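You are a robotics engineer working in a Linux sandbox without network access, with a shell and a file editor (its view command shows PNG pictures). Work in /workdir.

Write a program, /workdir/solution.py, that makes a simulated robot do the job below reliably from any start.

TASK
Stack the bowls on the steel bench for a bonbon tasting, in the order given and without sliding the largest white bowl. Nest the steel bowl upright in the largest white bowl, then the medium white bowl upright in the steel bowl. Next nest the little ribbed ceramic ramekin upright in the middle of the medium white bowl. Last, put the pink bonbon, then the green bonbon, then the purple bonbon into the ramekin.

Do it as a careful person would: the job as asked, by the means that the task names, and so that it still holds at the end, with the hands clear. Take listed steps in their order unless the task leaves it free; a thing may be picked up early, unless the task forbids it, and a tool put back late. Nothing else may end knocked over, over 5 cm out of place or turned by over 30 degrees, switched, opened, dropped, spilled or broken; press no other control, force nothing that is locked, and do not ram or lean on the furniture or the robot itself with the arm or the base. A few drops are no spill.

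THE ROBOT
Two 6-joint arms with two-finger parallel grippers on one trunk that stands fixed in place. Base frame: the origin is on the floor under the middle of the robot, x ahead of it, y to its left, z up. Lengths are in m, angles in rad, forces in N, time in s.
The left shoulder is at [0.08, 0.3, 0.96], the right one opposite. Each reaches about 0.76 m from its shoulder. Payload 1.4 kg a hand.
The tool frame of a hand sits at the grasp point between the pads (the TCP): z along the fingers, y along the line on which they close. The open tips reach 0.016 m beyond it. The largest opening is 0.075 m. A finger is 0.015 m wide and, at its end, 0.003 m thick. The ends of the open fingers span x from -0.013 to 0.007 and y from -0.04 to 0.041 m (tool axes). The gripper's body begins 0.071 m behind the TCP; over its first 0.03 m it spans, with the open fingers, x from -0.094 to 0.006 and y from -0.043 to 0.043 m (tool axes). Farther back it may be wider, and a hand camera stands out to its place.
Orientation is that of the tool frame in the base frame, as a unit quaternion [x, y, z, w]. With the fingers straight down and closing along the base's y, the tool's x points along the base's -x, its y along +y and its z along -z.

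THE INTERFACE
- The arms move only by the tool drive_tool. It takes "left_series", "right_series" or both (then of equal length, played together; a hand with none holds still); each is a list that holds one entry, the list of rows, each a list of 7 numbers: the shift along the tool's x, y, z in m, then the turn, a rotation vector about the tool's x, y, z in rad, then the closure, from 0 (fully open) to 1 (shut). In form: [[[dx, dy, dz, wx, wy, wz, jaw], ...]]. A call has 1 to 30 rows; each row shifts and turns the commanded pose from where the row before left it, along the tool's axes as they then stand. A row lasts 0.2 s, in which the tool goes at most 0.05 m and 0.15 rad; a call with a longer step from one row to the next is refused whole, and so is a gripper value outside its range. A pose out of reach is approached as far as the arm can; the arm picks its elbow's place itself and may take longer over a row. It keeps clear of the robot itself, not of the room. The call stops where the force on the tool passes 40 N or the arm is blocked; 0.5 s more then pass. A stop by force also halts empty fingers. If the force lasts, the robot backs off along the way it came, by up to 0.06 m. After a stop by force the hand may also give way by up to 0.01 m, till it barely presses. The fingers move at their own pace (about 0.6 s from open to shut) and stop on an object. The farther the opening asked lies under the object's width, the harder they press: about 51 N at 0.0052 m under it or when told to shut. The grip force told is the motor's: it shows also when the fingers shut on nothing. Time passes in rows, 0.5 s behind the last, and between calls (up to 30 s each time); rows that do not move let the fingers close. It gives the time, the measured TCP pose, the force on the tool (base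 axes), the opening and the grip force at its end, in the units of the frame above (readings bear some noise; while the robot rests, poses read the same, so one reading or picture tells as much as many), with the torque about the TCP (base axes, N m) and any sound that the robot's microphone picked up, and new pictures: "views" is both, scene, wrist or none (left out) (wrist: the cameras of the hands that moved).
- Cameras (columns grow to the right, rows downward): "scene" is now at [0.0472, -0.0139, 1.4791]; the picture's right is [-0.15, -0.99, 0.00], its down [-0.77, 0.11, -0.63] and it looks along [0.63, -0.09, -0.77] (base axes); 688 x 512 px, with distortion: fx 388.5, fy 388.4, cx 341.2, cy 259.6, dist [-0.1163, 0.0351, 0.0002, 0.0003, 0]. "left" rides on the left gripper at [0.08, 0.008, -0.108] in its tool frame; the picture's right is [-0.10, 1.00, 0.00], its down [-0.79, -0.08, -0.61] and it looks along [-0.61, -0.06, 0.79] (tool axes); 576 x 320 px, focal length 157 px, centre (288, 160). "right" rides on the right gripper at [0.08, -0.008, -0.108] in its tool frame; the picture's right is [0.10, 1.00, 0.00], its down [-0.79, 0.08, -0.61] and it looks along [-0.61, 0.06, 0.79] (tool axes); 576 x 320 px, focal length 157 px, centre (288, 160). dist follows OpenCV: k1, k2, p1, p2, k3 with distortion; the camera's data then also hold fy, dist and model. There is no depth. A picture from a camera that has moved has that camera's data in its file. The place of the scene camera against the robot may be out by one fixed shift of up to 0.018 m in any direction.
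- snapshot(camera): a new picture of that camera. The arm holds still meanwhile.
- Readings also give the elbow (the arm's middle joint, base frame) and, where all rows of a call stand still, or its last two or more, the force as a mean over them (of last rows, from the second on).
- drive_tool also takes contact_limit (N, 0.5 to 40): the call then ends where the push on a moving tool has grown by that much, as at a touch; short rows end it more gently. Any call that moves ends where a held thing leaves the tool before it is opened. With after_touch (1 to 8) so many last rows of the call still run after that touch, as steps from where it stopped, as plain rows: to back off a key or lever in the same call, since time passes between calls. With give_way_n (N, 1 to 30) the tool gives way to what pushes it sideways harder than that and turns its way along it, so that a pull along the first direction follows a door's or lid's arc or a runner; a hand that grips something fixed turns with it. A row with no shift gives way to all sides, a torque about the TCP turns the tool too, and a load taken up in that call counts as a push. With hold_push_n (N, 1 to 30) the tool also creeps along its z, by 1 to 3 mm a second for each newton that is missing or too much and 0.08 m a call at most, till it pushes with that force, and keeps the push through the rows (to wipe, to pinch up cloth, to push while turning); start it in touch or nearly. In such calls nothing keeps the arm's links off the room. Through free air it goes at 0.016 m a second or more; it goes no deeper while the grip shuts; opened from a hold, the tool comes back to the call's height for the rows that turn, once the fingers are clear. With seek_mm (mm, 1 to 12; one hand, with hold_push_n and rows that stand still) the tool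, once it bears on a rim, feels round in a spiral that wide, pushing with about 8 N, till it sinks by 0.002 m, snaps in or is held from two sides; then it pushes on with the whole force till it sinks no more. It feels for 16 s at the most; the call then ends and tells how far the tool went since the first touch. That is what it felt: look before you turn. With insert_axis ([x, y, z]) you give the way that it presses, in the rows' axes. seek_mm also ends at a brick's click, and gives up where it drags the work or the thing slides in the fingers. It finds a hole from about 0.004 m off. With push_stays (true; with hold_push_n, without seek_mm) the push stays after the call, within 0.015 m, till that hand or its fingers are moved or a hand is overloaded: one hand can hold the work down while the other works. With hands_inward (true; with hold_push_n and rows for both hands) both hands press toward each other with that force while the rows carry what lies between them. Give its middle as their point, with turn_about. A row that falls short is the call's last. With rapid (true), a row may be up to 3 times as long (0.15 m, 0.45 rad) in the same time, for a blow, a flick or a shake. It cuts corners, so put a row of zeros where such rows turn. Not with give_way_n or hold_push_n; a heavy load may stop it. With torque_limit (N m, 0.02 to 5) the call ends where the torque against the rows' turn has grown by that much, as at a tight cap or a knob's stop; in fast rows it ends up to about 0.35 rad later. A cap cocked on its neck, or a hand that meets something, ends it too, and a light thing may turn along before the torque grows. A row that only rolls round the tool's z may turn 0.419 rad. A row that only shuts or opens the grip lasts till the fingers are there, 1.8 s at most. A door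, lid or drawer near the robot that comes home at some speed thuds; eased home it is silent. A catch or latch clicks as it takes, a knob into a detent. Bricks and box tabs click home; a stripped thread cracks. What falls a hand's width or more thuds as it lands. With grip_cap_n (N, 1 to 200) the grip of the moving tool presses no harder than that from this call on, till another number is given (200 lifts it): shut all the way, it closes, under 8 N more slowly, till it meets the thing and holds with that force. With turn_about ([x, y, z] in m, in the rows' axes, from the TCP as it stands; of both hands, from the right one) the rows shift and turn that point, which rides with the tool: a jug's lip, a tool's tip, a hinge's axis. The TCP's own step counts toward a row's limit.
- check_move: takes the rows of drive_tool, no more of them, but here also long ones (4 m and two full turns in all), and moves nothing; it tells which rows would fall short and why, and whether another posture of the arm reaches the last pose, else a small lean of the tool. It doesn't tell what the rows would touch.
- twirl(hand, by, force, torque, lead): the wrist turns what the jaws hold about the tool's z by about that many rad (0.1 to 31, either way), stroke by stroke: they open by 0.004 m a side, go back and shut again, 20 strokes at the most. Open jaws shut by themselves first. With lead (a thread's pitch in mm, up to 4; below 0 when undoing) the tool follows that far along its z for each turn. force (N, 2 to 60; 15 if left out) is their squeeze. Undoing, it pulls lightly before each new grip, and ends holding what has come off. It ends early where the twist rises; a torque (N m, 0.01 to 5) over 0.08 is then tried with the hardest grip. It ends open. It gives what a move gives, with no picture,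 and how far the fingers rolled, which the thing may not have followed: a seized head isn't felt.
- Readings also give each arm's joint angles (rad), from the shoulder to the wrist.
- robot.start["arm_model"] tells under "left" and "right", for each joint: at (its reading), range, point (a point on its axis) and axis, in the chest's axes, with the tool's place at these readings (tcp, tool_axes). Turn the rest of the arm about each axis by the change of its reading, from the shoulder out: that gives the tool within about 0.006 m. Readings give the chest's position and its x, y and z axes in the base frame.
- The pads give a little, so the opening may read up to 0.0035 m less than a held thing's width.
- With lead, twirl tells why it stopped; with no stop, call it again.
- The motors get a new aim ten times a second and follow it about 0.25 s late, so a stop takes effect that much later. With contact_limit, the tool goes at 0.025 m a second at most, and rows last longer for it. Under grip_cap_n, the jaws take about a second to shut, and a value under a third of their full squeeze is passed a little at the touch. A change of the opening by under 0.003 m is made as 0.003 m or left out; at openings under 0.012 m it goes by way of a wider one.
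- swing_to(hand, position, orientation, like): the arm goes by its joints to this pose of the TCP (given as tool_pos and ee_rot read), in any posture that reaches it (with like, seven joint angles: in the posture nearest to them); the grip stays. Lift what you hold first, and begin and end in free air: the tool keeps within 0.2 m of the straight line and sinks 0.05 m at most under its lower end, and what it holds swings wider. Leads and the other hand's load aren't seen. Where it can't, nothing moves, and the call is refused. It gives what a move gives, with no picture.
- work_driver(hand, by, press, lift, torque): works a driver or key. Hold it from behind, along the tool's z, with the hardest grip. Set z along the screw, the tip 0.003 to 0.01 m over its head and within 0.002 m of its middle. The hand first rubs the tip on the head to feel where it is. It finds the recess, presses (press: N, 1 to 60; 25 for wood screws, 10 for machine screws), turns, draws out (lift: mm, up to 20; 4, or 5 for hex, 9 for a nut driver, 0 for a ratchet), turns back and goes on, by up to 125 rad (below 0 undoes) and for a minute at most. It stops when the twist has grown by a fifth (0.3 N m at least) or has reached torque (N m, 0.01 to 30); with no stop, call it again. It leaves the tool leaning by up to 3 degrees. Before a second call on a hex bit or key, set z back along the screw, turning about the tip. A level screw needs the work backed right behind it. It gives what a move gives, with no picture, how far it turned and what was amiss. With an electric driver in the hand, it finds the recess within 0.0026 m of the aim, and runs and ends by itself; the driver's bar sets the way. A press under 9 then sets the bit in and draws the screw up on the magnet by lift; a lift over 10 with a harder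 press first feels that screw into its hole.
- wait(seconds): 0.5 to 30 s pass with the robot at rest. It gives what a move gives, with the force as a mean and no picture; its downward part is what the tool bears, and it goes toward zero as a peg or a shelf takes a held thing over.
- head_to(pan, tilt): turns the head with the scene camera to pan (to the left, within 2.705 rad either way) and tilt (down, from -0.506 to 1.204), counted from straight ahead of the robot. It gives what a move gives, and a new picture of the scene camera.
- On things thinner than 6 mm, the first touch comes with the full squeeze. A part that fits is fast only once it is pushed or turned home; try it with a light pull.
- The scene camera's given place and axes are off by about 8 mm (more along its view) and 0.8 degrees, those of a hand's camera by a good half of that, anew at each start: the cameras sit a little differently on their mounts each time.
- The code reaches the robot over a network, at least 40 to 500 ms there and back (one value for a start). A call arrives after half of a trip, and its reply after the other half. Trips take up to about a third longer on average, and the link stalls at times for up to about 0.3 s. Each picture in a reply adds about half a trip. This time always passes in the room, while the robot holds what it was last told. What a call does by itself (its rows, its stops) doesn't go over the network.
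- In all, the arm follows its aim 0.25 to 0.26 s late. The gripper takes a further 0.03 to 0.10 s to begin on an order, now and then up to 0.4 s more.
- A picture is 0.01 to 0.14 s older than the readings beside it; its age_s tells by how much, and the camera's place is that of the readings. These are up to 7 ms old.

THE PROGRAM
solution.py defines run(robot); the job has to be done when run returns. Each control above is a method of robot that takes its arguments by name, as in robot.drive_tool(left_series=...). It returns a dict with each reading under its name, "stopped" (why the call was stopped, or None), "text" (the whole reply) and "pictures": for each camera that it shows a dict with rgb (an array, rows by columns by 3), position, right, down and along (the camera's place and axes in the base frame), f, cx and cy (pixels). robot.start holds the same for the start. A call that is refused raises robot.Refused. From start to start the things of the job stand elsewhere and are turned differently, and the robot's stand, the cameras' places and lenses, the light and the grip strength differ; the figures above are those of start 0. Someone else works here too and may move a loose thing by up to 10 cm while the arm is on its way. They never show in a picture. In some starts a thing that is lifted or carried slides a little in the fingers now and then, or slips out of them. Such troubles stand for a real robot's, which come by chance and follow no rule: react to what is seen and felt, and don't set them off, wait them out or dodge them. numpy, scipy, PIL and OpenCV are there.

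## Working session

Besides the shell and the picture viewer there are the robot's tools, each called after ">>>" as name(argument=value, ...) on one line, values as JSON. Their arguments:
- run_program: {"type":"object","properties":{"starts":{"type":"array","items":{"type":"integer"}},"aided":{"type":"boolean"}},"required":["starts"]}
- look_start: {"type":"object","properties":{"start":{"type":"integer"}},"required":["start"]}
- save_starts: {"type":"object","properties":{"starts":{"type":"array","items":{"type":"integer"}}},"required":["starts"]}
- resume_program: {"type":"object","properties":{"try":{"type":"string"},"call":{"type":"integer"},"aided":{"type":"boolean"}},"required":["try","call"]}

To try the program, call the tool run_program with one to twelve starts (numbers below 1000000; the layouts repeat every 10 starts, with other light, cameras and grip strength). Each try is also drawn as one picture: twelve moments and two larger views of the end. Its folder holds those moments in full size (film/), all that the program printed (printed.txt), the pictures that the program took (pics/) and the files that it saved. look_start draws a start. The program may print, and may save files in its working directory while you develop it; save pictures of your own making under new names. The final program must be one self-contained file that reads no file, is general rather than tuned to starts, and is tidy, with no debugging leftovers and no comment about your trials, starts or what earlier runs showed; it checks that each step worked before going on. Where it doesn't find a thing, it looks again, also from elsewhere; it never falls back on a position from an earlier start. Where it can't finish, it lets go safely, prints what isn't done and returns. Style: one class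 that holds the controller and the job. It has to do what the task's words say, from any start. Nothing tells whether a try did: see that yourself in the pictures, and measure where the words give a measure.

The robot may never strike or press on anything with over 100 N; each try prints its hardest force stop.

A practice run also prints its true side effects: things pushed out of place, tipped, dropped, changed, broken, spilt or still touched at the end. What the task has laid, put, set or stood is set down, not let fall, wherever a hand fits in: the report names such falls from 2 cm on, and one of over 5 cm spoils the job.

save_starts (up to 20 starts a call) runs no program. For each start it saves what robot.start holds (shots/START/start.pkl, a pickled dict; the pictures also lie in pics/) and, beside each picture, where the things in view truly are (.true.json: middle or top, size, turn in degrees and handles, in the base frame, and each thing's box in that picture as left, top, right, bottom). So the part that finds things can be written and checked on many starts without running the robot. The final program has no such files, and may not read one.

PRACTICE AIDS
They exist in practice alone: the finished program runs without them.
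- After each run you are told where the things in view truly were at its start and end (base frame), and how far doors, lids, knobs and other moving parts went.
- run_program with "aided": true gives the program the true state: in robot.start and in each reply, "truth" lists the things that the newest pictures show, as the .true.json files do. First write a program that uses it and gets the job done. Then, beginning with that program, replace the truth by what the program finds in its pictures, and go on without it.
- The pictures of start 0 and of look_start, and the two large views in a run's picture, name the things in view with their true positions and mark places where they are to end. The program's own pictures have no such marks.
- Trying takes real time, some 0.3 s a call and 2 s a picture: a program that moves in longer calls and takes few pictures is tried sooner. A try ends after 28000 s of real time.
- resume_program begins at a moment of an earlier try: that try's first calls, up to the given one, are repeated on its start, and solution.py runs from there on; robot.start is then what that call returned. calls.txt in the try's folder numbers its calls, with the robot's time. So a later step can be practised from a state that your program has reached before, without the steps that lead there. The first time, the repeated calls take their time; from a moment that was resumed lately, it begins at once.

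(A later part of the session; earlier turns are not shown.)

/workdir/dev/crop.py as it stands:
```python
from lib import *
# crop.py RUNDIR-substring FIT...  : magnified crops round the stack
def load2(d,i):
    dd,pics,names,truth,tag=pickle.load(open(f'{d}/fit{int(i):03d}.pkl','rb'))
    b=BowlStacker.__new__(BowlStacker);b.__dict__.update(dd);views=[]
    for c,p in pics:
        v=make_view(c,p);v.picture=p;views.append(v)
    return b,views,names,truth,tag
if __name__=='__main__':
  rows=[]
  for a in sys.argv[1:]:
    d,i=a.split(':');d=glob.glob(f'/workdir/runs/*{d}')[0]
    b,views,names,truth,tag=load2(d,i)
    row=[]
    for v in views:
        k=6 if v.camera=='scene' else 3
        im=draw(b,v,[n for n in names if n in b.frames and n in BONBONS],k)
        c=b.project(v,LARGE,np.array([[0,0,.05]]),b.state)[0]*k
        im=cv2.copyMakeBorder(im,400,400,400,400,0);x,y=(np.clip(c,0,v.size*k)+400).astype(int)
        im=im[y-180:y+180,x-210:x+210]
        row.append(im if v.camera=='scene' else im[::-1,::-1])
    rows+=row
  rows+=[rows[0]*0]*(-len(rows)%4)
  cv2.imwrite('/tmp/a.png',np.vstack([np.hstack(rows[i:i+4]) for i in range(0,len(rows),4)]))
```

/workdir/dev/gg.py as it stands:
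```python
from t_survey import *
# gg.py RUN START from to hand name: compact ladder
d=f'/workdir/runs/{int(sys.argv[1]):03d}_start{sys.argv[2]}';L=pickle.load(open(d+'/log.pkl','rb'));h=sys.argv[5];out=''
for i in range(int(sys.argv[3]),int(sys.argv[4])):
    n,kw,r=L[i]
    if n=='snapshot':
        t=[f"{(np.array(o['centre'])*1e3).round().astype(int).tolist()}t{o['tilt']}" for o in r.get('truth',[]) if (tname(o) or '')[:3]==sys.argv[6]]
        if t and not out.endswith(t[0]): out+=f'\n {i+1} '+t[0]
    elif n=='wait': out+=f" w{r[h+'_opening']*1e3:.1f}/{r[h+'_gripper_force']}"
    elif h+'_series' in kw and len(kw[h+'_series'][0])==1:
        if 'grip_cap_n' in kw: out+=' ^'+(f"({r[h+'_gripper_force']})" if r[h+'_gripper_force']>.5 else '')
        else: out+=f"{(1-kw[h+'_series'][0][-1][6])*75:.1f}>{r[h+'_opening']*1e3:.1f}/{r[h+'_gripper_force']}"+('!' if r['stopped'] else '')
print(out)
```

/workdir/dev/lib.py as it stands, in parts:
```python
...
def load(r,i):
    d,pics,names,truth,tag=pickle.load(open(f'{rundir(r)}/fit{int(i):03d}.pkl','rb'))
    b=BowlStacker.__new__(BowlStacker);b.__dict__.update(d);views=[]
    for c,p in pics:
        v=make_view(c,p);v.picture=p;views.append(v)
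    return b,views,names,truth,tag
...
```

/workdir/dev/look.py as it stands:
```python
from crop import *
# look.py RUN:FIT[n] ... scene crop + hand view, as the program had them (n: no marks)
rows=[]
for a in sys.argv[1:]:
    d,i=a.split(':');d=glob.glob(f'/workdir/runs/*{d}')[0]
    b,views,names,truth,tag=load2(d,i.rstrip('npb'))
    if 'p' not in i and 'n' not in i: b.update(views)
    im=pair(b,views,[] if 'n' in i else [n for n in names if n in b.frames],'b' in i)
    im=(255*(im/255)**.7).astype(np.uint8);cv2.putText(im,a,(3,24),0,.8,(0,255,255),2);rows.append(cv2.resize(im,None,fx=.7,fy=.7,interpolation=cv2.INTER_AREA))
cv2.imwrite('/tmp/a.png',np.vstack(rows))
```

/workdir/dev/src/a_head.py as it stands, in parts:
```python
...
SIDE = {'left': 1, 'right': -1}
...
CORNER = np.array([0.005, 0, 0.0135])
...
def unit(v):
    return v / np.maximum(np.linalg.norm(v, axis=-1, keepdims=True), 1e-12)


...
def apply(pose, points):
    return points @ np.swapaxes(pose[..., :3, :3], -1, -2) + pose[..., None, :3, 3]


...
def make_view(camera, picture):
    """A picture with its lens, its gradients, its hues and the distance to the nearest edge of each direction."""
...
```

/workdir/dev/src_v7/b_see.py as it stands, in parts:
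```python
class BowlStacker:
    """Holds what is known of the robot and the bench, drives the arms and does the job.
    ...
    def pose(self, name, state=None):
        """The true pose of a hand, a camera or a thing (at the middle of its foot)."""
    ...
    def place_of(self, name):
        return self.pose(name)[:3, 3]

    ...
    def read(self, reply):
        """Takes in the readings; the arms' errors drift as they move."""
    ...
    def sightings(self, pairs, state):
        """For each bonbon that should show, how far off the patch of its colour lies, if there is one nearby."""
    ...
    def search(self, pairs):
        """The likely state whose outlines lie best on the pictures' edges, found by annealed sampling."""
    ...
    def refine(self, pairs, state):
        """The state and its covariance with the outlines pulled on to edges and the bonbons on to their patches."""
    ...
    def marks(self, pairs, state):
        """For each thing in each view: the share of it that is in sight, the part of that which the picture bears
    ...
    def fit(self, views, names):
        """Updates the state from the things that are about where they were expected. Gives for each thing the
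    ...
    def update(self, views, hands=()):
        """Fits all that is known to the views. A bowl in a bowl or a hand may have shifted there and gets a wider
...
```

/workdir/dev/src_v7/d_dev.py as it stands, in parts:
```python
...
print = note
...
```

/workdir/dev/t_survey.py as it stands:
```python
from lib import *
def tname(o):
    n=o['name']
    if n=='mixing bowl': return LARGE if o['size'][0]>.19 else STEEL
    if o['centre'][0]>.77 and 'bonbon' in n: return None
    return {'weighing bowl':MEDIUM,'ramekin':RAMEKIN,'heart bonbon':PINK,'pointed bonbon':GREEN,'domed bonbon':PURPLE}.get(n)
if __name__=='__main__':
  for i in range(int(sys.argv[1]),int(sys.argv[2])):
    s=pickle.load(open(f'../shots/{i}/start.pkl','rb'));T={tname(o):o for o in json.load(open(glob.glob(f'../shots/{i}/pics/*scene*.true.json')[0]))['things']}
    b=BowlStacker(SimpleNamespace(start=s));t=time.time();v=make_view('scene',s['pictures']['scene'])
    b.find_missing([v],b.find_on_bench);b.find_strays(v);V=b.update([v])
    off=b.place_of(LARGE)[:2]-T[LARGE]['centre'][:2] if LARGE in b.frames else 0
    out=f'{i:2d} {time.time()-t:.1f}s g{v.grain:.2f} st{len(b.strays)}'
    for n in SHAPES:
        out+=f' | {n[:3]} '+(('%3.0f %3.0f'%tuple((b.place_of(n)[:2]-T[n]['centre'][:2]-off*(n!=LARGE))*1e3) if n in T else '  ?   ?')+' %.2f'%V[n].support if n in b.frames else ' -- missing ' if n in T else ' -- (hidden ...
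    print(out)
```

View /tmp/a.png

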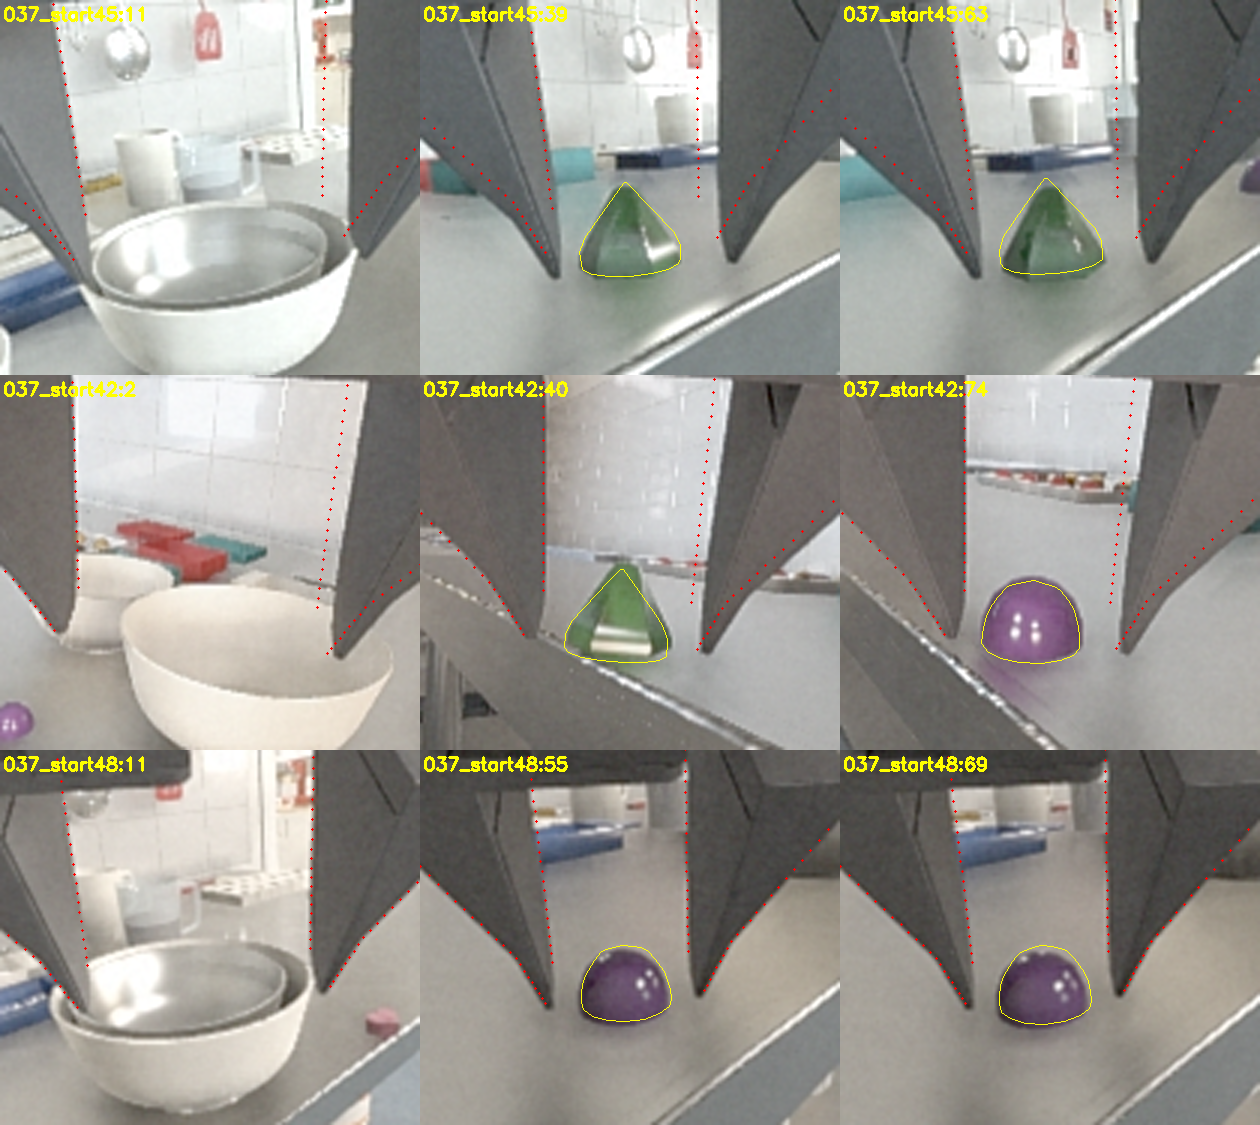

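```bash
cd /workdir/dev; cat > cal.py <<'E'
from lib import *
# wide-prior finger fits on the start pictures and on calibration looks
def fitcam(start,hand,pic=None,opening=None,sig=(.005,.005,.012),turn=.008):
    b=BowlStacker(SimpleNamespace(start=start)); c=hand+' camera'; s=b.slot[c]
    b.covariance[:]=0; b.covariance[s,s]=np.diag(np.r_[[turn]*3,sig]**2)
    if opening: b.arms[hand].opening=opening
    v=make_view(c,pic or start['pictures'][hand]); pairs=[(v,hand)]
    st,cov=b.refine(pairs,b.search(pairs)); m=b.marks(pairs,st)
    return st[s],np.sqrt(np.diag(cov)[s]),m[0].support if m else 0
if __name__=='__main__':
    R=[]
    for i in range(40):
        s=pickle.load(open(f'../shots/{i}/start.pkl','rb')); out=f'{i:2d}'
        for hand in SIDE:
            x,sd,sup=fitcam(s,hand); out+=f' | {hand[0]} f{s["pictures"][hand]["f"]:.0f} {np.round(np.degrees(x[:3]),1)} {np.round(x[3:]*1e3,1)} {sup:.2f}'
            if sup>.7: R.append(x)
        print(out,flush=True)
    R=np.array(R); print(len(R),'mean',np.degrees(R[:,:3].mean(0)).round(2),(R[:,3:].mean(0)*1e3).round(2),'sd',np.degrees(R[:,:3].std(0)).round(2),(R[:,3:].std(0)*1e3).round(2),'post',np.degrees(sd[:3]).round(2),(sd[3:]*1e3).round(2))
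E
timeout 550 python cal.py
```

```text
 0 | l f157 [0.  0.3 0.2] [ 5.4 -0.7 -7.4] 0.82 | r f157 [-0.   0.3  0.5] [-1.9 -1.  -3.2] 0.91
 1 | l f157 [-0.2  0.1  0.1] [4.2 0.7 6.7] 0.75 | r f157 [-0.   0.2  0.1] [ 2.8  2.  -0.2] 0.81
 2 | l f157 [0.  0.2 0.4] [0.6 1.7 1. ] 0.83 | r f157 [-0.1  0.3  0.3] [ 1.5 -1.1  1.2] 0.88
 3 | l f157 [0.  0.1 0.2] [-0.7 -1.7  1.8] 0.82 | r f157 [0.  0.1 0.1] [0.8 1.7 0.9] 0.93
 4 | l f157 [0.  0.  0.1] [-1.4  5.7  4.6] 0.85 | r f157 [-0.2  0.2  0.3] [-1.5 -0.9  2.5] 0.97
 5 | l f157 [-0.1  0.2  0.3] [3.7 2.9 8.9] 0.84 | r f157 [ 0.1  0.  -0.1] [  1.5   3.1 -11. ] 0.86
 6 | l f157 [-0.2 -0.   0.1] [ 1.  -2.5  2.4] 0.84 | r f157 [-0.1  0.1  0. ] [ 3.   3.1 -4. ] 0.88
 7 | l f157 [0.2 0.2 0.5] [1.5 0.1 5.3] 0.85 | r f157 [-0.1  0.2  0.2] [-2.5  0.1  1.6] 0.89
 8 | l f157 [-0.1  0.1  0.3] [-0.4  2.3  6. ] 0.90 | r f157 [-0.2  0.1  0.2] [-3.   1.8  2.5] 0.90
 9 | l f157 [0.1 0.1 0.1] [ -1.5   3.9 -11.6] 0.81 | r f157 [ 0.1  0.1 -0.1] [ 2.9 -1.6  0.9] 0.93
10 | l f157 [-0.1  0.  -0. ] [ 0.5 -0.2 -0.3] 0.82 | r f157 [-0.1  0.1 -0. ] [-0.8  1.1  7.7] 0.92
11 | l f157 [-0.1  0.1  0.3] [1.5 5.6 2.2] 0.91 | r f157 [-0.1  0.5  0.6] [2.7 1.1 6.7] 0.91
12 | l f157 [-0.1  0.1  0.4] [-2.   1.7  4.4] 0.91 | r f157 [-0.1  0.1 -0.2] [ 1.3 -4.7  2.6] 0.86
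13 | l f157 [0.2 0.  0.1] [-3.2  0.   4.3] 0.82 | r f157 [-0.1  0.1 -0. ] [-0.6 -2.4 -2.2] 0.93
14 | l f157 [0.  0.1 0.1] [3.7 3.4 2.2] 0.81 | r f157 [-0.1  0.  -0.2] [5.6 6.3 2.7] 0.91
15 | l f157 [-0.2  0.1  0.3] [-0.8 -0.7 -9.7] 0.81 | r f157 [0.  0.3 0.3] [ 4.9  4.4 -4.6] 0.94
16 | l f157 [-0.2  0.3  0.3] [8.5 1.6 0.3] 0.86 | r f157 [-0.   0.  -0.1] [-0.9  3.4 10.1] 0.82
17 | l f157 [0.1 0.1 0.2] [-2.1 -0.7  3.9] 0.92 | r f157 [0.1 0.2 0.1] [-0.8  0.   1.6] 0.84
18 | l f157 [-0.2  0.1  0.2] [0.4 2.3 3.2] 0.81 | r f157 [-0.1  0.  -0.2] [3.4 8.7 1.3] 0.83
19 | l f157 [-0.2  0.2  0.4] [  3.2   6.  -15.4] 0.72 | r f157 [-0.1  0.1  0.2] [-1.1  2.9 -7.5] 0.90
20 | l f157 [-0.2 -0.1  0. ] [-2.5  7.   7.6] 0.85 | r f157 [ 0.  -0.  -0.2] [ 2.3 -3.6 15.3] 0.98
21 | l f157 [-0.   0.  -0.1] [ 1.1  4.2 -2. ] 0.80 | r f157 [-0.2  0.2  0.2] [-1.2  2.1 -1.3] 0.92
22 | l f157 [-0.4 -0.1 -0. ] [-4.9  4.2 -0.6] 0.78 | r f157 [0.1 0.3 0.3] [ 5.1 -0.5  6.7] 0.78
23 | l f157 [ 0.2  0.  -0.1] [ 1.8  2.2 -3.9] 0.82 | r f157 [-0.2  0.  -0. ] [0.4 4.4 8.2] 0.91
24 | l f157 [-0.2 -0.1  0. ] [-2.1  2.4  2.6] 0.89 | r f157 [-0.1  0.1  0.3] [-0.2  3.4 12.1] 0.94
25 | l f157 [-0.2  0.   0. ] [2.6 2.  4.9] 0.78 | r f157 [ 0.1  0.  -0.2] [3.4 3.3 4.9] 0.94
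26 | l f157 [-0.2  0.1  0.3] [-0.5  3.6 -2.5] 0.81 | r f157 [-0.2  0.1  0. ] [1.4 5.8 7.7] 0.75
27 | l f157 [-0.1  0.   0.1] [ 0.9  5.9 -0.7] 0.86 | r f157 [-0.   0.  -0.1] [-0.2  0.6 -4.3] 0.88
28 | l f157 [-0.1  0.   0.2] [-0.8  1.2 -2.3] 0.83 | r f157 [-0.1  0.2 -0.1] [8.5 0.3 9.3] 0.92
29 | l f157 [-0.1  0.4  0.8] [-1.3  3.9  5.7] 0.82 | r f157 [-0.   0.1  0.1] [-0.8  3.9 -4.1] 0.93
30 | l f157 [-0.1 -0.1 -0. ] [-2.6  4.   4.6] 0.89 | r f157 [-0.1  0.4  0.4] [ 1.6 -2.1  6.1] 0.86
31 | l f157 [-0.1  0.1  0.2] [0.6 1.7 8.7] 0.91 | r f157 [-0.   0.1 -0. ] [-0.7 -2.  -1.3] 0.92
32 | l f157 [-0.2 -0.   0.1] [-1.   1.8  1.4] 0.80 | r f157 [0. 0. 0.] [-2.7  4.   9.1] 0.75
33 | l f157 [0.2 0.2 0.2] [ 2.4  2.  -5.4] 0.88 | r f157 [-0.1 -0.  -0.1] [-3.4  0.6 -8.6] 0.90
34 | l f157 [-0.2 -0.   0. ] [1.5 3.2 9.8] 0.86 | r f157 [ 0.1  0.1 -0. ] [-0.4 -0.3 -2. ] 0.94
35 | l f157 [-0.2 -0.  -0. ] [ 2.1 -2.   4.3] 0.85 | r f157 [0.  0.2 0. ] [1.6 0.1 1.5] 0.91
36 | l f157 [-0.1 -0.   0.2] [-4.8  3.9 -7.7] 0.83 | r f157 [ 0.1 -0.  -0. ] [-5.8  0.1 14.6] 0.85
37 | l f157 [-0.1  0.1  0.3] [ 1.1  4.6 -3.4] 0.75 | r f157 [ 0.   0.1 -0.1] [ 2.4  3.6 -2.8] 0.90
38 | l f157 [-0.2  0.   0.2] [0.2 0.4 5.8] 0.84 | r f157 [-0.  0.  0.] [-2.2  2.6 -0.8] 0.77
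39 | l f157 [-0.2 -0.2  0. ] [-6.7  4.4  6.4] 0.92 | r f157 [ 0.  0. -0.] [-3.6  0.9  6.6] 0.95
80 mean [-0.06  0.1   0.12] [0.4  1.84 1.66] sd [0.12 0.12 0.2 ] [2.84 2.57 5.89] post [0.36 0.4  0.29] [1.08 0.7  0.68]
```

```bash
cd /workdir/dev; python - <<'E'
import pickle,numpy as np,glob,re
from t_survey import tname
for d in sorted(glob.glob('/workdir/runs/0[123]*_start*')):
    try: L=pickle.load(open(d+'/log.pkl','rb'))
    except Exception: continue
    try: txt=open(d+'/dev.txt').read()
    except Exception: continue
    if 'TAKE right steel' not in txt and 'TAKE left steel' not in txt: continue
    for i,(n,kw,r) in enumerate(L):
        if r.get('stopped') and 'left the tool' in r['stopped']:
            h='left' if 'left_series' in kw else 'right'
            pre=txt.split(f'!! {i+1} ')[0]; m=re.findall(r'(TAKE|LAY) \w+ (\w+)',pre)
            if not m or m[-1][1] in('pink','green','purple'): continue
            key=m[-1][1][:3]
            def T(k):
                for j in range(k,0,-1):
                    t=[o for o in L[j][2].get('truth',[]) if (tname(o) or '')[:3]==key]
                    if t: return f"{np.round(np.array(t[0]['centre'])*1e3).astype(int).tolist()}t{t[0].get('tilt')}"
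            prev=next(L[j][2] for j in range(i-1,0,-1) if h+'_tool_pos' in L[j][2])
            print(d[14:],i+1,m[-1],r['stopped'][11:17],len(kw[h+'_series'][0]),'tool',np.round(np.array(prev[h+'_tool_pos'])*1e3).astype(int),np.round(np.array(r[h+'_tool_pos'])*1e3).astype(int),'o',r[h+'_opening'],r[h+'_gripper_force'],T(i-1),T(i),T(min(i+8,len(L)-1)),r.get('heard',''))
E
echo; for r in $(ls ../runs | cut -c1-3 | uniq); do n=$(grep -l "TAKE .* steel" ../runs/${r}_*/dev.txt 2>/dev/null | wc -l); [ $n -gt 0 ] && echo -n "$r:$n "; done
```

```text
023_start4 161 ('LAY', 'ramekin') row 7  19 tool [596 115 967] [ 604   33 1014] o 0.0 42.4 [627, 97, 949]t5 [627, 47, 923]t0 [627, 47, 923]t0 
023_start4 185 ('TAKE', 'ramekin') row 2  2 tool [595  67 959] [601  70 982] o 0.0 44.7 [626, 49, 939]t0 [628, 58, 923]t0 [628, 58, 923]t0 
034_start32 68 ('LAY', 'medium') row 4  14 tool [ 625   87 1013] [ 622   63 1078] o 0.0 38.9 [684, 134, 954]t5 [654, 110, 935]t0 [654, 110, 935]t0 
034_start32 102 ('LAY', 'medium') row 5  6 tool [ 561  -62 1055] [ 565  -68 1075] o 0.0 39.6 [638, -67, 990]t1 [650, -61, 949]t0 [650, -61, 949]t0 
037_start40 111 ('TAKE', 'ramekin') row 4  4 tool [580 322 946] [581 320 977] o 0.0 39.7 [608, 350, 923]t0 [615, 351, 923]t0 [615, 351, 923]t0 
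037_start46 75 ('LAY', 'medium') row 10 15 tool [ 608  160 1008] [ 588   41 1102] o 0.0 34.9 [668, 203, 955]t3 [654, 133, 954]t45 [655, 133, 954]t45 

012:2 013:10 023:10 029:10 034:10 037:10 
```

```bash
cd /workdir/dev; cat > cal2.py <<'E'
from cal import *
from crop import load2
import re
for d in sorted(glob.glob('/workdir/runs/03[47]_start*')):
    txt=open(d+'/dev.txt').read(); st=int(d.split('start')[1]); out=d[14:]
    last=sorted(glob.glob(d+'/fit*.pkl'))[-1]; D=pickle.load(open(last,'rb'))[0]
    s=D['state'][D['slot']['scene']]; out+=f' scene {np.degrees(s[:3]).round(1)} {(s[3:]*1e3).round(0)}'
    for k,h in re.findall(r'fit(\d+) [^\n|]* (rig|lef) ',txt):
        hand={'r':'right','l':'left'}[h[0]]; c=hand+' camera'
        b,views,names,_,_=load2(d,k); s=b.slot[c]
        b.state[s]=0; b.covariance[:]=0; b.covariance[s,s]=np.diag(np.r_[[.005]*3,.003,.003,.0065]**2)
        pairs=[(views[-1],hand)]; x,cov=b.refine(pairs,b.search(pairs)); m=b.marks(pairs,x)
        out+=f' | {h[0]} old {(D["state"][s][3:]*1e3).round(1)} new {(x[s][3:]*1e3).round(1)} {m[0].support:.2f}'
    print(out,flush=True)
E
timeout 500 python cal2.py
```

```text
034_start30 scene [-0.2 -0.7  0.4] [12. -2.  1.] | r old [ 1.6 -2.2  6.3] new [ 1.8 -2.3  6.6] 0.90 | l old [-2.8  3.8  5.2] new [-2.8  3.5  5.7] 0.88
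034_start31 scene [-0.6 -0.6 -0.7] [  4. -15.   1.] | r old [-0.4 -2.3 -0.7] new [-0.5 -2.3 -0.7] 0.93 | l old [0.3 1.6 9. ] new [0.4 1.4 9.4] 0.97
034_start32 scene [-0.7 -0.7 -0.4] [ 15. -14. -15.] | r old [-2.6  3.8  9.2] new [-2.6  3.6  9.6] 0.95 | l old [-0.8  2.   1.5] new [-1.1  1.8  1.8] 0.89
034_start33 scene [-1.1  0.8  1.4] [ -8. -15.  -4.] | r old [-3.3  0.2 -7.6] new [-3.2  0.4 -8.1] 0.93 | l old [ 2.5  1.3 -4.8] new [ 2.5  1.2 -4.7] 0.92
034_start34 scene [ 0.2 -0.3  0.3] [ -1. -12.   1.] | r old [-0.1 -0.9 -1.6] new [-0.2 -0.9 -1.5] 0.91 | l old [1.1 3.2 9.4] new [ 1.3  3.  10. ] 0.92
034_start35 scene [-0.3  0.1 -0.4] [ -8.  -8. -12.] | r old [ 1.7 -0.2  1.7] new [ 1.8 -0.3  1.9] 0.95 | l old [ 2.  -1.9  4.5] new [ 2.  -2.   4.6] 0.97
034_start36 scene [-0.9 -0.1 -0.2] [  7. -15. -19.] | r old [-2.6  1.1  2.1] new [-5.7 -0.2 15.1] 0.93 | l old [-4.6  3.8 -7.4] new [-4.7  3.8 -7.7] 0.88
034_start37 scene [-0.5 -0.1  0.4] [ 12. -23.  -6.] | r old [ 2.6  3.2 -2. ] new [ 2.5  3.2 -2. ] 0.89 | l old [ 0.9  4.  -2.3] new [ 0.9  3.9 -2.3] 0.92
034_start38 scene [-0.6 -0.4 -1.3] [ 6. -9.  4.] | r old [-2.   2.4 -0.4] new [-2.1  2.4 -0.4] 0.89 | l old [0.1 0.3 5.7] new [-0.   0.2  6. ] 0.89
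034_start39 scene [-0.2 -0.  -0.2] [ -2. -16. -15.] | r old [-3.5  0.6  6.8] new [-3.4  0.5  7. ] 0.93 | l old [-6.7  4.1  7. ] new [-6.7  4.1  7.3] 0.94
037_start40 scene [-0.7 -0.2 -0.4] [ 10.  -9. -10.] | r old [ 1.2  1.9 -2. ] new [ 1.3  2.  -2.1] 0.88 | l old [1.8 5.2 1. ] new [1.8 5.  1.2] 0.94
037_start41 scene [-0.6 -0.2 -0.9] [ -2. -10.  -6.] | r old [-2.6  0.6  3.6] new [-2.6  0.5  3.8] 0.94 | l old [0.2 2.9 3.6] new [0.2 2.9 3.7] 0.95
037_start42 scene [-0.5 -0.2 -1.5] [ 12. -10.  -5.] | r old [-4.4  2.5  4.8] new [-2.3  1.5 12.9] 0.97 | l old [ 3.1 -2.2  0.4] new [ 0.   3.2 10.9] 0.91
037_start43 scene [-0.8  0.1  1. ] [  3. -13. -11.] | r old [-2.4  4.3  0.1] new [-2.4  4.3  0. ] 0.94 | l old [0.6 1.4 1.2] new [0.5 1.3 1.5] 0.83
037_start44 scene [-0.9 -0.3  0.7] [  7. -26.  -8.] | r old [-1.2 -1.8 -2.6] new [-1.4 -1.7 -2.6] 0.88 | l old [-1.7  3.   3. ] new [ 1.   2.  12.2] 0.89
037_start45 scene [-1.1  0.1 -0.6] [ -0. -15.  -9.] | r old [ 2.5  6.9 -2.1] new [ 2.6  7.  -2.1] 0.89 | l old [ 0.7 -2.6  1.4] new [ 3.9  1.7 12.7] 0.95
037_start46 scene [-0.7 -0.8 -0.5] [  7. -11. -16.] | r old [-0.7  1.2 -3.2] new [-0.7  1.1 -3.2] 0.91 | l old [0.9 3.  2.7] new [0.9 2.9 3.1] 0.90
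037_start47 scene [-1.   0.6  0.3] [ -0.  -5. -13.] | r old [ 1.  -1.9  2.8] new [ 1. -2.  3.] 0.92 | l old [-3.7  3.  -1.8] new [-3.5  3.  -1.6] 0.94
037_start48 scene [-1.1 -0.8 -0.3] [  9. -29.   4.] | r old [-5.2  2.9  3.3] new [-5.2  2.8  3.5] 0.93 | l old [-0.6 -0.5 -8.8] new [-0.6 -0.4 -9.1] 0.91
037_start49 scene [-0.3 -0.6  0.1] [ 12. -13.   5.] | r old [-2.3  6.4  4.4] new [-2.3  6.4  4.5] 0.89 | l old [ 0.9 -4.   0.6] new [ 0.9 -4.   0.8] 0.89
```

```bash
cd /workdir/dev; sed -n '/TAKE left purple/,$p' ../runs/037_start48/dev.txt | grep -E "TAKE|CLOSED|PINCHED|does not" | cut -c1-130 | head -40; a=$(grep -n "TAKE left purple" ../runs/037_start48/dev.txt | head -1 | sed -E 's/.*\[ *([0-9]+) .*/\1/'); python gg.py 37 48 $a 900 left pur | sed -E 's/ \^[0-9.]+>([0-9.]+)\/0\.[0-3]//g' | cut -c1-420
```

```text
[303   434s] TAKE left purple bonbon pitch 32 gape 0.046 aim 0.0 narrowest 25.5
[317   453s]     CLOSED IN along -0.9 side 0.5 up -2.2
[385   529s]     PINCHED False 25.2 F 0.2
[393   544s] TAKE left purple bonbon pitch 32 gape 0.046 aim 0.7 narrowest 25.5
[406   565s]     CLOSED IN along 0.2 side 1.4 up -2.8
[430   592s]     PINCHED True 26.6 F 1.3
The left hand does not hold the purple bonbon.
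[445   615s] TAKE left purple bonbon pitch 32 gape 0.046 aim 0.0 narrowest 21.5
[461   640s]     CLOSED IN along 0.6 side 0.8 up -3.6
[485   667s]     PINCHED True 24.4 F 2.0
The left hand does not hold the purple bonbon.
[501   694s] TAKE left purple bonbon pitch 32 gape 0.046 aim 2.2 narrowest 25.5
[515   716s]     CLOSED IN along 0.5 side -0.0 up -3.3
[541   746s]     PINCHED False 25.2 F 0.1
[549   761s] TAKE left purple bonbon pitch 32 gape 0.046 aim 4.3 narrowest 25.5
[565   786s]     CLOSED IN along -0.4 side -1.5 up -4.0
[617   845s]     PINCHED True 26.0 F 1.2
The left hand does not hold the purple bonbon.
[633   870s] TAKE left purple bonbon pitch 32 gape 0.046 aim 0.0 narrowest 21.5
[649   894s]     CLOSED IN along -0.0 side -0.1 up -3.5
[729   987s]     PINCHED True 23.2 F 1.2
The left hand does not hold the purple bonbon.
[745  1012s] TAKE left purple bonbon pitch 32 gape 0.046 aim 1.6 narrowest 25.5
[761  1038s]     CLOSED IN along -1.0 side -1.1 up -3.1
[815  1100s]     PINCHED False 24.4 F 0.1
[823  1115s] TAKE left purple bonbon pitch 32 gape 0.046 aim 2.2 narrowest 25.5
[839  1139s]     CLOSED IN along 0.4 side -1.5 up -2.3
[873  1180s]     PINCHED False 24.9 F 0.0
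[881  1195s] TAKE left purple bonbon pitch 32 gape 0.046 aim 4.3 narrowest 25.5
[896  1220s]     CLOSED IN along -0.3 side 0.5 up -1.8
[924  1251s]     PINCHED True 28.0 F 2.2
[953  1291s] TAKE right purple bonbon pitch 40 gape 0.046 aim 0.0 narrowest 25.5
[968  1312s]     CLOSED IN along 0.3 side 0.1 up -1.8
[984  1330s]     PINCHED True 28.0 F 2.2
 ^
 307 [598, 166, 909]t039.5>39.8/0.0 ^(1.9) w28.0/0.033.0>32.8/0.2 ^(1.6) w25.2/0.246.0>46.2/0.151.2>51.0/0.1
 393 [599, 165, 909]t0 ^
 397 [599, 165, 909]t039.5>39.2/0.0 ^(0.8)39.5>39.2/0.1 ^(0.6)33.3>31.1/0.1 ^(1.0)32.4>32.2/0.0 ^(1.7) w26.6/1.3 w26.3/0.1 w26.3/0.0 w26.3/0.1 w26.3/0.0 w26.3/0.0 w26.3/0.2 w26.3/0.1 w26.3/0.131.3>31.4/0.0
 445 [600, 164, 909]t0 ^
 449 [600, 164, 909]t039.5>39.2/0.1 ^(1.7) w24.4/2.0 w24.1/0.1 w24.1/0.1 w26.0/0.1 w24.1/0.0 w27.2/0.0 w24.1/0.1 w27.2/0.2 w23.8/0.128.8>29.1/0.0
 501 [602, 163, 909]t0 ^
 505 [602, 163, 909]t039.5>39.8/0.0 ^(1.1)31.9>31.9/0.0 ^(0.7)31.0>31.1/0.151.2>51.2/0.2
 549 [603, 160, 909]t0 ^
 553 [603, 160, 909]t039.5>39.2/0.0 ^(1.3) w26.0/1.2 w25.8/0.0 w25.8/0.0 w25.8/0.1 w25.8/0.1 w25.8/0.1 w25.8/0.0 w25.8/0.0 w25.8/0.130.8>30.8/0.0
 633 [601, 157, 909]t0 ^
 637 [601, 157, 909]t039.5>39.8/0.0 ^(1.8) w24.6/0.729.6>29.7/0.0 ^(1.0)28.8>28.8/0.0 ^(2.1) w23.2/1.2 w23.0/0.1 w23.0/0.1 w23.0/0.1 w23.0/0.0 w23.0/0.1 w23.0/0.1 w23.0/0.0 w23.0/0.028.0>28.0/0.2
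 745 [603, 153, 909]t0 ^
 749 [603, 153, 909]t039.5>40.0/0.0 ^(0.9)31.9>29.7/0.0 ^(1.6) w26.9/0.131.9>31.9/0.051.5>51.5/0.0
 823 [605, 148, 909]t0 ^
 827 [605, 148, 909]t039.5>39.5/0.0 ^(1.4) w25.8/0.430.8>30.8/0.0 ^(1.2) w24.9/0.046.0>45.9/0.250.9>50.7/0.0
 881 [606, 144, 909]t0 ^
 885 [606, 144, 909]t039.5>39.8/0.1 ^
```

```bash
cd /workdir/dev; sed -n '/TAKE right pink/,/TAKE right green/p' ../runs/037_start44/dev.txt | grep -vE "move |jaws|ease" | cut -c1-200 | head -40; python look.py 037_start44:40 037_start44:41 037_start44:42n
```

```text
[183   239s] TAKE right pink bonbon pitch 48 gape 0.046 aim 0.0 narrowest 21.5
[187   248s]   fit36 lar 91/76 ste 79/- med 91/100 ram 80/- pin 100/100 gre 100/100 pur 100/- | pin err [-4.9  2.8  0.1] tilt 0/0 rel [-117.0 -161.0  -36.0] lar [ 638.0 -161.0]
[190   250s]   fit37 lar 88/86 ste 77/- med 91/- ram 77/- pin 100/100 gre 100/100 pur 100/- | pin err [-4.6  2.5 -0.1] tilt 0/0 rel [-117.0 -161.0  -36.0] lar [ 638.0 -161.0]
[197   257s]   fit38 lar 86/- ste 79/- med 89/- ram 77/- pin -/100 gre 100/100 pur 100/- | pin err [-4.7  2.6 -0.1] tilt 0/0 rel [-117.0 -161.0  -36.0] lar [ 638.0 -161.0]
[197   257s]     CLOSED IN along -1.2 side 0.3 up 1.1
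[225   288s]     PINCHED True 28.4 F 2.6
[229   290s]   fit39 lar 87/92 ste 79/- med 91/- ram 74/- pin -/100 gre 100/100 pur 100/- | pin err [-4.3  0.6  1.4] tilt 0/0 rel [-117.0 -160.0  -17.0] lar [ 638.0 -161.0]
[229   290s] LAY right pink bonbon ramekin
[232   296s]   fit40 lar 92/78 ste 90/45 med 78/72 ram 64/- pin -/100 gre 100/- pur 100/- | pin err [-3.5 -3.2 -1.3] tilt 3/2 rel [15.0  9.0 38.0] lar [ 638.0 -161.0]
[239   302s]   fit41 lar 92/72 ste 81/50 med 80/75 ram 62/- gre 100/- pur 100/- | pin err [-3.5 -3.8 -0.4] tilt 3/2 rel [16.0 14.0 34.0] lar [ 638.0 -161.0]
[246   309s]   fit42 lar 93/81 ste 82/- med 81/- ram 58/- GONE gre 100/100 pur 100/- | pin err [-2.2 -3.3 -7.4] tilt 0/51 rel [13.0 15.0 15.0] lar [ 638.0 -161.0]
The ramekin is not seen where it was expected.
[246   309s] GO ON
[247   309s]   fit43 lar 93 ste 79 med 84 gre 100 pur 100 | pin err [-2.3 -3.3 -7.4] tilt 0/51 rel [13.0 15.0 15.0] lar [ 638.0 -161.0]
[247   309s] PEER in_bowls right
[250   314s]   fit44 lar 90 ste 88 med 87 gre 100 pur 100 | pin err [-2.2 -3.2 -7.2] tilt 0/51 rel [13.0 15.0 15.0] lar [ 638.0 -161.0]
[255   320s]   fit45 lar 92 ste 82 med 80 gre 100 pur 100 | pin err [-2.0 -3.9 -7.0] tilt 0/51 rel [13.0 16.0 15.0] lar [ 638.0 -161.0]
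[257   324s] PEER on_bench left
[257   324s] PEER on_bench right
[257   324s] LAY right pink bonbon [ 580.0 -480.0  900.0]
[260   329s]   fit46 lar 90/76 ste 80/- med 89/- pin -/100 gre 100/100 pur 100/- | pin err [-9.0  1.3  0.7] tilt 0/51 rel [ -41.0 -312.0   30.0] lar [ 638.0 -161.0]
[267   335s]   fit47 lar 93/91 ste 70/- med 91/- pin -/100 gre 100/100 pur 100/- | pin err [-10.1   2.2   2.9] tilt 0/51 rel [ -42.0 -314.0    7.0] lar [ 638.0 -161.0]
[273   341s]   fit48 lar 91/89 ste 72/- med 87/- pin -/100 gre 100/100 pur 100/- | pin err [-11.0   0.3   2.5] tilt 0/51 rel [ -39.0 -311.0  -20.0] lar [ 638.0 -161.0]
[278   348s]     let go, moved [-1.1  0.5 -0.5]
[281   351s]   fit49 lar 91/75 ste 74/- med 91/67 pin 100/100 gre 100/100 pur 100/- | pin err [-9.4  3.2  0.1] tilt 0/0 rel [ -31.0 -309.0  -36.0] lar [ 638.0 -161.0]
Not found: ramekin.
[281   351s] GO ON
[283   354s]     let go, moved [-0.0  0.0 -0.3]
[286   361s]   fit50 lar 94 ste 74 med 89 pin 100 gre 100 pur 100 | pin err [-8.9  3.3  0.1] tilt 0/0 rel [ -31.0 -309.0  -36.0] lar [ 638.0 -161.0]
[286   361s] PEER in_bowls right
[290   369s]   fit51 lar 95/96 ste 79/84 med 84/63 gre 100/- pur 100/- | pin err [-8.9  3.7  0.1] tilt 0/0 rel [ -31.0 -309.0  -36.0] lar [ 638.0 -161.0]
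[290   369s]   fit52 lar 95/99 ste 79/79 med 87/69 ram 75/90 gre 100/- pur 100/- | pin err [-8.8  3.9  0.1] tilt 0/0 rel [ -31.0 -309.0  -36.0] lar [ 638.0 -161.0]
[292   378s] TAKE right pink bonbon pitch 44 gape 0.046 aim 0.0 narrowest 21.5
[296   388s]   fit53 lar 93/76 ste 77/- med 91/65 ram 77/- pin 100/100 gre 100/- pur 100/- | pin err [-8.5  4.2  0.1] tilt 0/0 rel [ -31.0 -309.0  -36.0] lar [ 638.0 -161.0]
[300   392s]   fit54 lar 91/89 ste 73/- med 91/- ram 77/- pin 100/100 gre 100/- pur 100/- | pin err [-8.4  3.2  0.0] tilt 0/0 rel [ -31.0 -309.0  -36.0] lar [ 638.0 -161.0]
[306   398s]   fit55 lar 91/88 ste 72/- med 92/- ram 74/- pin -/100 gre 100/- pur 100/- | pin err [-8.6  3.1 -0.0] tilt 0/0 rel [ -31.0 -309.0  -36.0] lar [ 638.0 -161.0]
[306   398s]     CLOSED IN along -0.9 side -0.8 up 2.0
[320   414s]     PINCHED True 28.1 F 1.6
[324   416s]   fit56 lar 91/98 ste 66/- med 89/- ram 77/- pin -/100 gre 100/- pur 100/- | pin err [-7.5  2.3  0.4] tilt 0/0 rel [ -31.0 -307.0  -17.0] lar [ 638.0 -161.0]
[324   416s] LAY right pink bonbon ramekin
```

View /tmp/a.png

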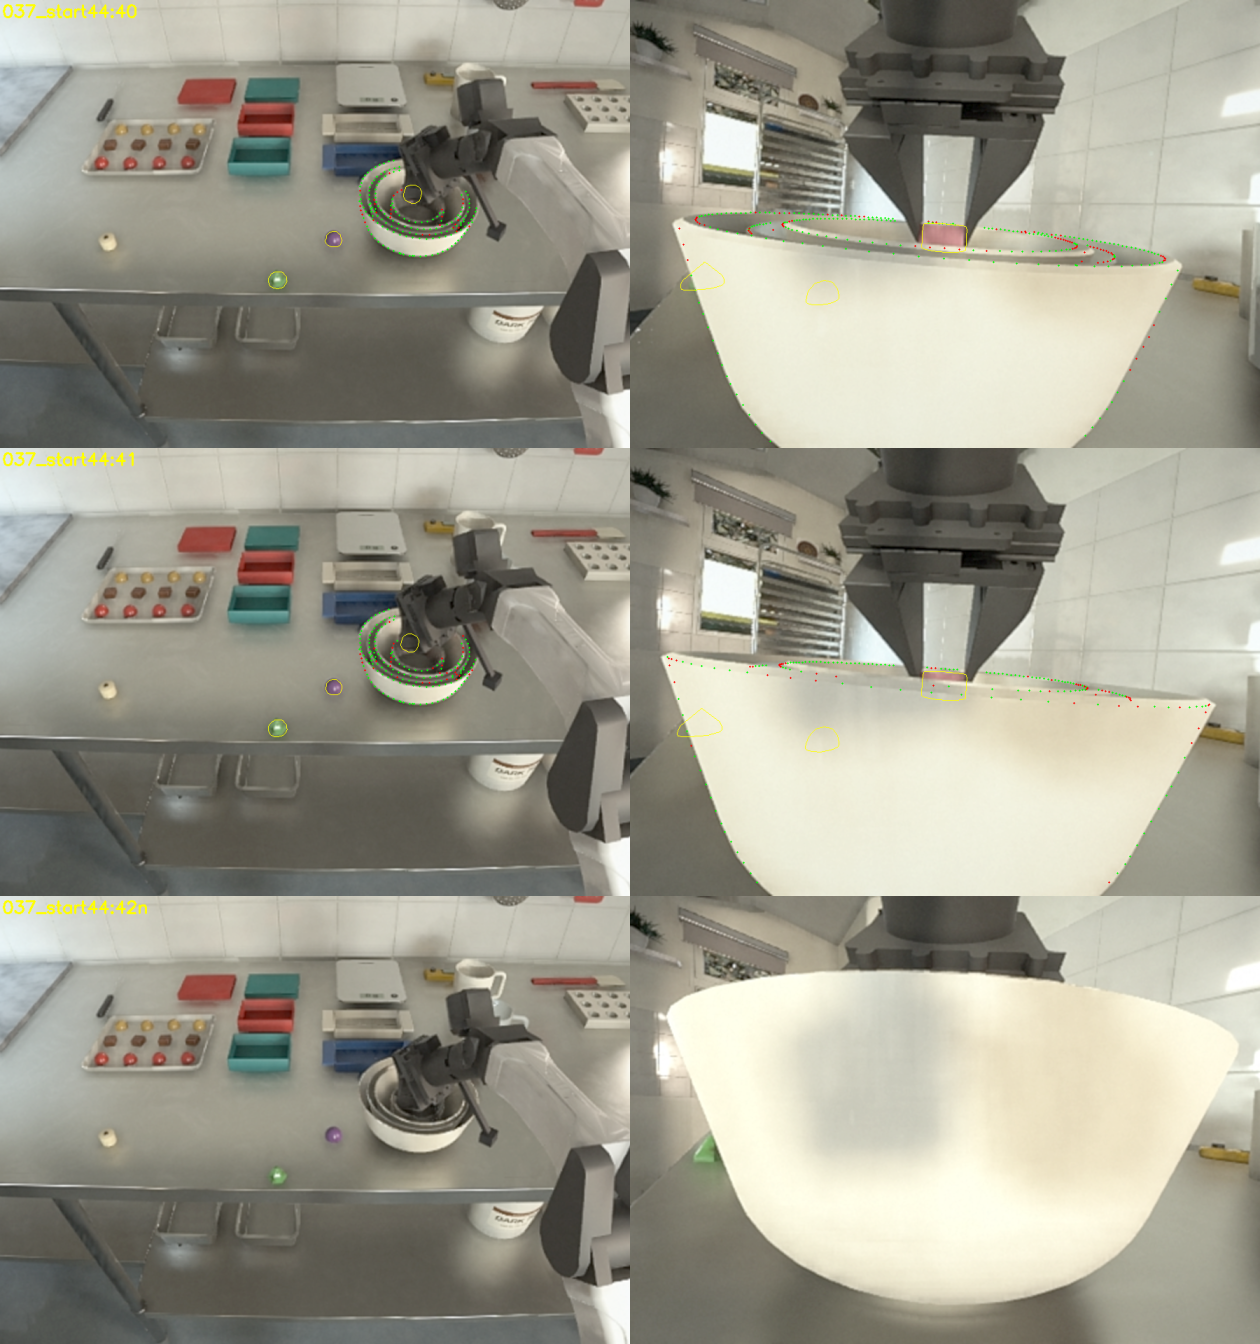

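```bash
cd /workdir/dev; cat > reg.py <<'E'
from crop import *
from t_survey import tname
import re
rows=[]
for d in sorted(glob.glob('/workdir/runs/036_start*')):
    for l in open(d+'/dev.txt'):
        m=re.match(r'TRY (\w+) (\w) (\d+) (\S+) (\S+) (\d) d(\S+) n\d+ : (.*)\|(.*)',l)
        if m and not (d.endswith('36') and m[2]=='r'):
            w=re.findall(r'>(\d+\.\d)/',m[8]); lost=m[9].strip().endswith('0.0')
            rows.append((d[-2:]+'x',m[1],m[2],int(m[3]),float(m[4]),float(m[5]),int(m[6]) and not lost,float(m[7]),float(w[-1]) if w and int(m[6]) else 0,np.nan))
bad={('36','right'),('42','right'),('42','left'),('44','left'),('45','left')}
for d in sorted(glob.glob('/workdir/runs/03[47]_start*')):
    lines=open(d+'/dev.txt').read().split('\n'); L=pickle.load(open(d+'/log.pkl','rb')); hand=name=None
    for i,l in enumerate(lines):
        m=re.search(r'TAKE (\w+) (\w+ \w+) pitch (\d+)',l)
        if m: hand,name,pitch=m.groups()
        if 'CLOSED IN' in l and 'bonbon' in name and (d[-2:],hand) not in bad:
            k=int(re.search(r'fit(\d+)',lines[i-1]).group(1)); b,views,*_=load2(d,k); b.update(views)
            j=next((j for j in range(i,len(lines)) if 'PINCHED' in lines[j] or 'TAKE' in lines[j]),None)
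            if j is None or 'TAKE' in lines[j]: continue
            c0,c1=int(l[1:].split()[0]),int(lines[j][1:].split()[0])
            T=lambda c:next((np.array(o['centre']) for o in L[c-1][2].get('truth',[]) if tname(o)==name),None)
            if T(c0) is None or T(c1) is None: continue
            P=b.pose(hand); a=unit(P[:3,2]*[1,1,0]); corner=apply(P,CORNER[None])[0]-b.place_of(name)
            ok='True' in lines[j] and not any('does not hold' in x for x in lines[j:j+4])
            s=[s for s in b.sightings([(views[-1],name)],b.state) if s.misfit is not None]
            rows.append((d[-2:],name[:3],hand[0],int(pitch),corner@a*1e3,corner[2]*1e3-3,ok,(T(c1)-T(c0))@a*1e3,float(lines[j].split('PINCHED')[1].split()[1])*ok,s[0].misfit[1] if s else np.nan))
pickle.dump(rows,open('reg.pkl','wb'))
E
timeout 550 python reg.py; python - <<'E'
import pickle,numpy as np
R=pickle.load(open('/workdir/dev/reg.pkl','rb'))
for n in 'pur','gre','pin':
    for job in 0,1:
        r=[x for x in R if x[1]==n and abs(x[7])<15 and (not x[0].endswith('x'))==job]
        A=np.array([[x[4],x[5],1] for x in r]);d=np.array([x[7] for x in r]);c,res,*_=np.linalg.lstsq(A,d,rcond=None)
        s=np.sqrt(res[0]/(len(d)-3));se=s*np.sqrt(np.diag(np.linalg.inv(A.T@A)))
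        print(n,'job' if job else 'exp',len(r),'d = a,up,1:',c.round(2),'se',se.round(2),'rms',s.round(2),'sd d',d.std().round(2),'mean up',A[:,1].mean().round(2),A[:,1].std().round(2),'ok',np.mean([x[6] for x in r]).round(2))
for x in R:
    if x[1]=='pur' and not x[0].endswith('x'): print(x[0],x[2],x[3],'a %.1f up %.1f ok %d d %.1f w %.1f px %.1f'%x[4:])
E
```

```text
pur exp 27 d = a,up,1: [ 0.02 -0.39 -0.19] se [0.37 0.24 1.  ] rms 2.46 sd d 2.45 mean up -2.14 2.03 ok 0.74
pur job 42 d = a,up,1: [-0.89 -1.21 -2.06] se [0.29 0.42 0.92] rms 3.67 sd d 4.15 mean up -0.88 1.4 ok 0.43
gre exp 24 d = a,up,1: [-0.05 -0.19  0.26] se [0.21 0.36 1.19] rms 1.85 sd d 1.74 mean up -2.49 1.08 ok 0.88
gre job 24 d = a,up,1: [ 0.12 -0.03  0.32] se [0.12 0.09 0.36] rms 0.67 sd d 0.64 mean up -0.89 1.49 ok 0.96
pin exp 20 d = a,up,1: [-0.07 -0.33  0.96] se [0.18 0.13 0.32] rms 0.97 sd d 1.06 mean up 1.78 1.73 ok 1.0
pin job 18 d = a,up,1: [ 0.01 -0.04  0.32] se [0.09 0.11 0.22] rms 0.53 sd d 0.49 mean up 1.6 1.24 ok 1.0
30 l 28 a -1.8 up 0.0 ok 1 d 1.0 w 27.7 px 0.0
31 l 36 a -0.7 up -0.8 ok 1 d 1.7 w 27.9 px 0.1
32 r 40 a -1.2 up -0.7 ok 1 d 0.6 w 27.7 px -0.5
33 r 40 a -3.5 up -0.2 ok 0 d 0.7 w 0.0 px -0.7
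33 l 24 a 1.2 up 0.8 ok 0 d -2.7 w 0.0 px 0.0
33 l 24 a -3.5 up 0.6 ok 0 d 0.4 w 0.0 px 0.1
33 r 40 a 3.3 up -0.1 ok 0 d -2.1 w 0.0 px -0.3
33 r 40 a -1.5 up 1.1 ok 0 d -7.8 w 0.0 px 0.0
33 r 40 a -1.0 up -0.5 ok 0 d -1.5 w 0.0 px -0.4
33 r 40 a -3.7 up -0.3 ok 0 d 13.0 w 0.0 px -0.3
33 r 40 a -1.1 up 0.2 ok 0 d -14.2 w 0.0 px 0.0
33 r 40 a -6.0 up -0.1 ok 0 d 13.0 w 0.0 px 0.0
33 r 40 a -3.2 up 0.4 ok 1 d 0.7 w 27.6 px 0.4
34 r 48 a -2.9 up -0.6 ok 1 d 0.0 w 28.1 px -0.0
35 l 32 a -2.6 up -1.3 ok 0 d 2.2 w 0.0 px -0.2
35 l 32 a -0.0 up -1.4 ok 0 d -0.4 w 0.0 px -0.1
35 l 32 a -5.0 up -1.1 ok 0 d -0.3 w 0.0 px -0.3
35 l 32 a -6.6 up -0.4 ok 0 d 5.7 w 0.0 px 0.0
35 l 32 a -4.1 up -1.9 ok 1 d 0.6 w 25.5 px -0.6
35 r 36 a -1.4 up -0.7 ok 1 d 0.3 w 27.6 px -0.1
37 l 32 a -1.7 up 1.7 ok 0 d -2.8 w 0.0 px 0.3
37 l 32 a -3.9 up 1.7 ok 1 d -2.2 w 25.9 px 0.1
38 l 32 a -1.2 up -1.2 ok 0 d -0.1 w 0.0 px -0.5
38 l 32 a 1.8 up -0.8 ok 1 d 0.5 w 28.1 px -0.1
38 r 44 a -0.9 up -1.2 ok 1 d 0.0 w 26.3 px -1.5
39 r 36 a -3.4 up -0.2 ok 1 d -0.7 w 26.6 px 0.1
40 l 32 a -2.8 up -1.5 ok 1 d 0.3 w 28.0 px 0.0
41 l 36 a -2.4 up 0.2 ok 1 d -0.1 w 27.9 px 0.4
43 l 28 a -2.6 up -1.0 ok 0 d 1.8 w 0.0 px -0.1
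43 l 28 a -3.5 up 1.0 ok 1 d 0.1 w 27.7 px -0.0
44 r 48 a -3.5 up -0.5 ok 1 d 0.2 w 29.3 px 0.4
48 l 32 a -3.3 up -2.2 ok 0 d 1.4 w 0.0 px -1.6
48 l 32 a -1.3 up -2.8 ok 0 d 2.2 w 0.0 px -2.1
48 l 32 a -1.7 up -3.6 ok 0 d 2.2 w 0.0 px -2.3
48 l 32 a 0.5 up -3.3 ok 0 d 1.9 w 0.0 px -1.9
48 l 32 a 1.5 up -4.1 ok 0 d 0.4 w 0.0 px -2.4
48 l 32 a -2.3 up -3.5 ok 0 d 4.1 w 0.0 px -1.9
48 l 32 a -1.7 up -3.2 ok 0 d 4.8 w 0.0 px -1.7
48 l 32 a 0.4 up -2.3 ok 0 d 3.1 w 0.0 px -1.3
48 l 32 a 1.6 up -1.8 ok 1 d 1.4 w 28.0 px -0.8
48 r 40 a -1.8 up -1.8 ok 1 d -0.8 w 28.0 px -0.7
49 r 36 a -1.3 up 0.3 ok 1 d 0.0 w 26.7 px 0.5
```

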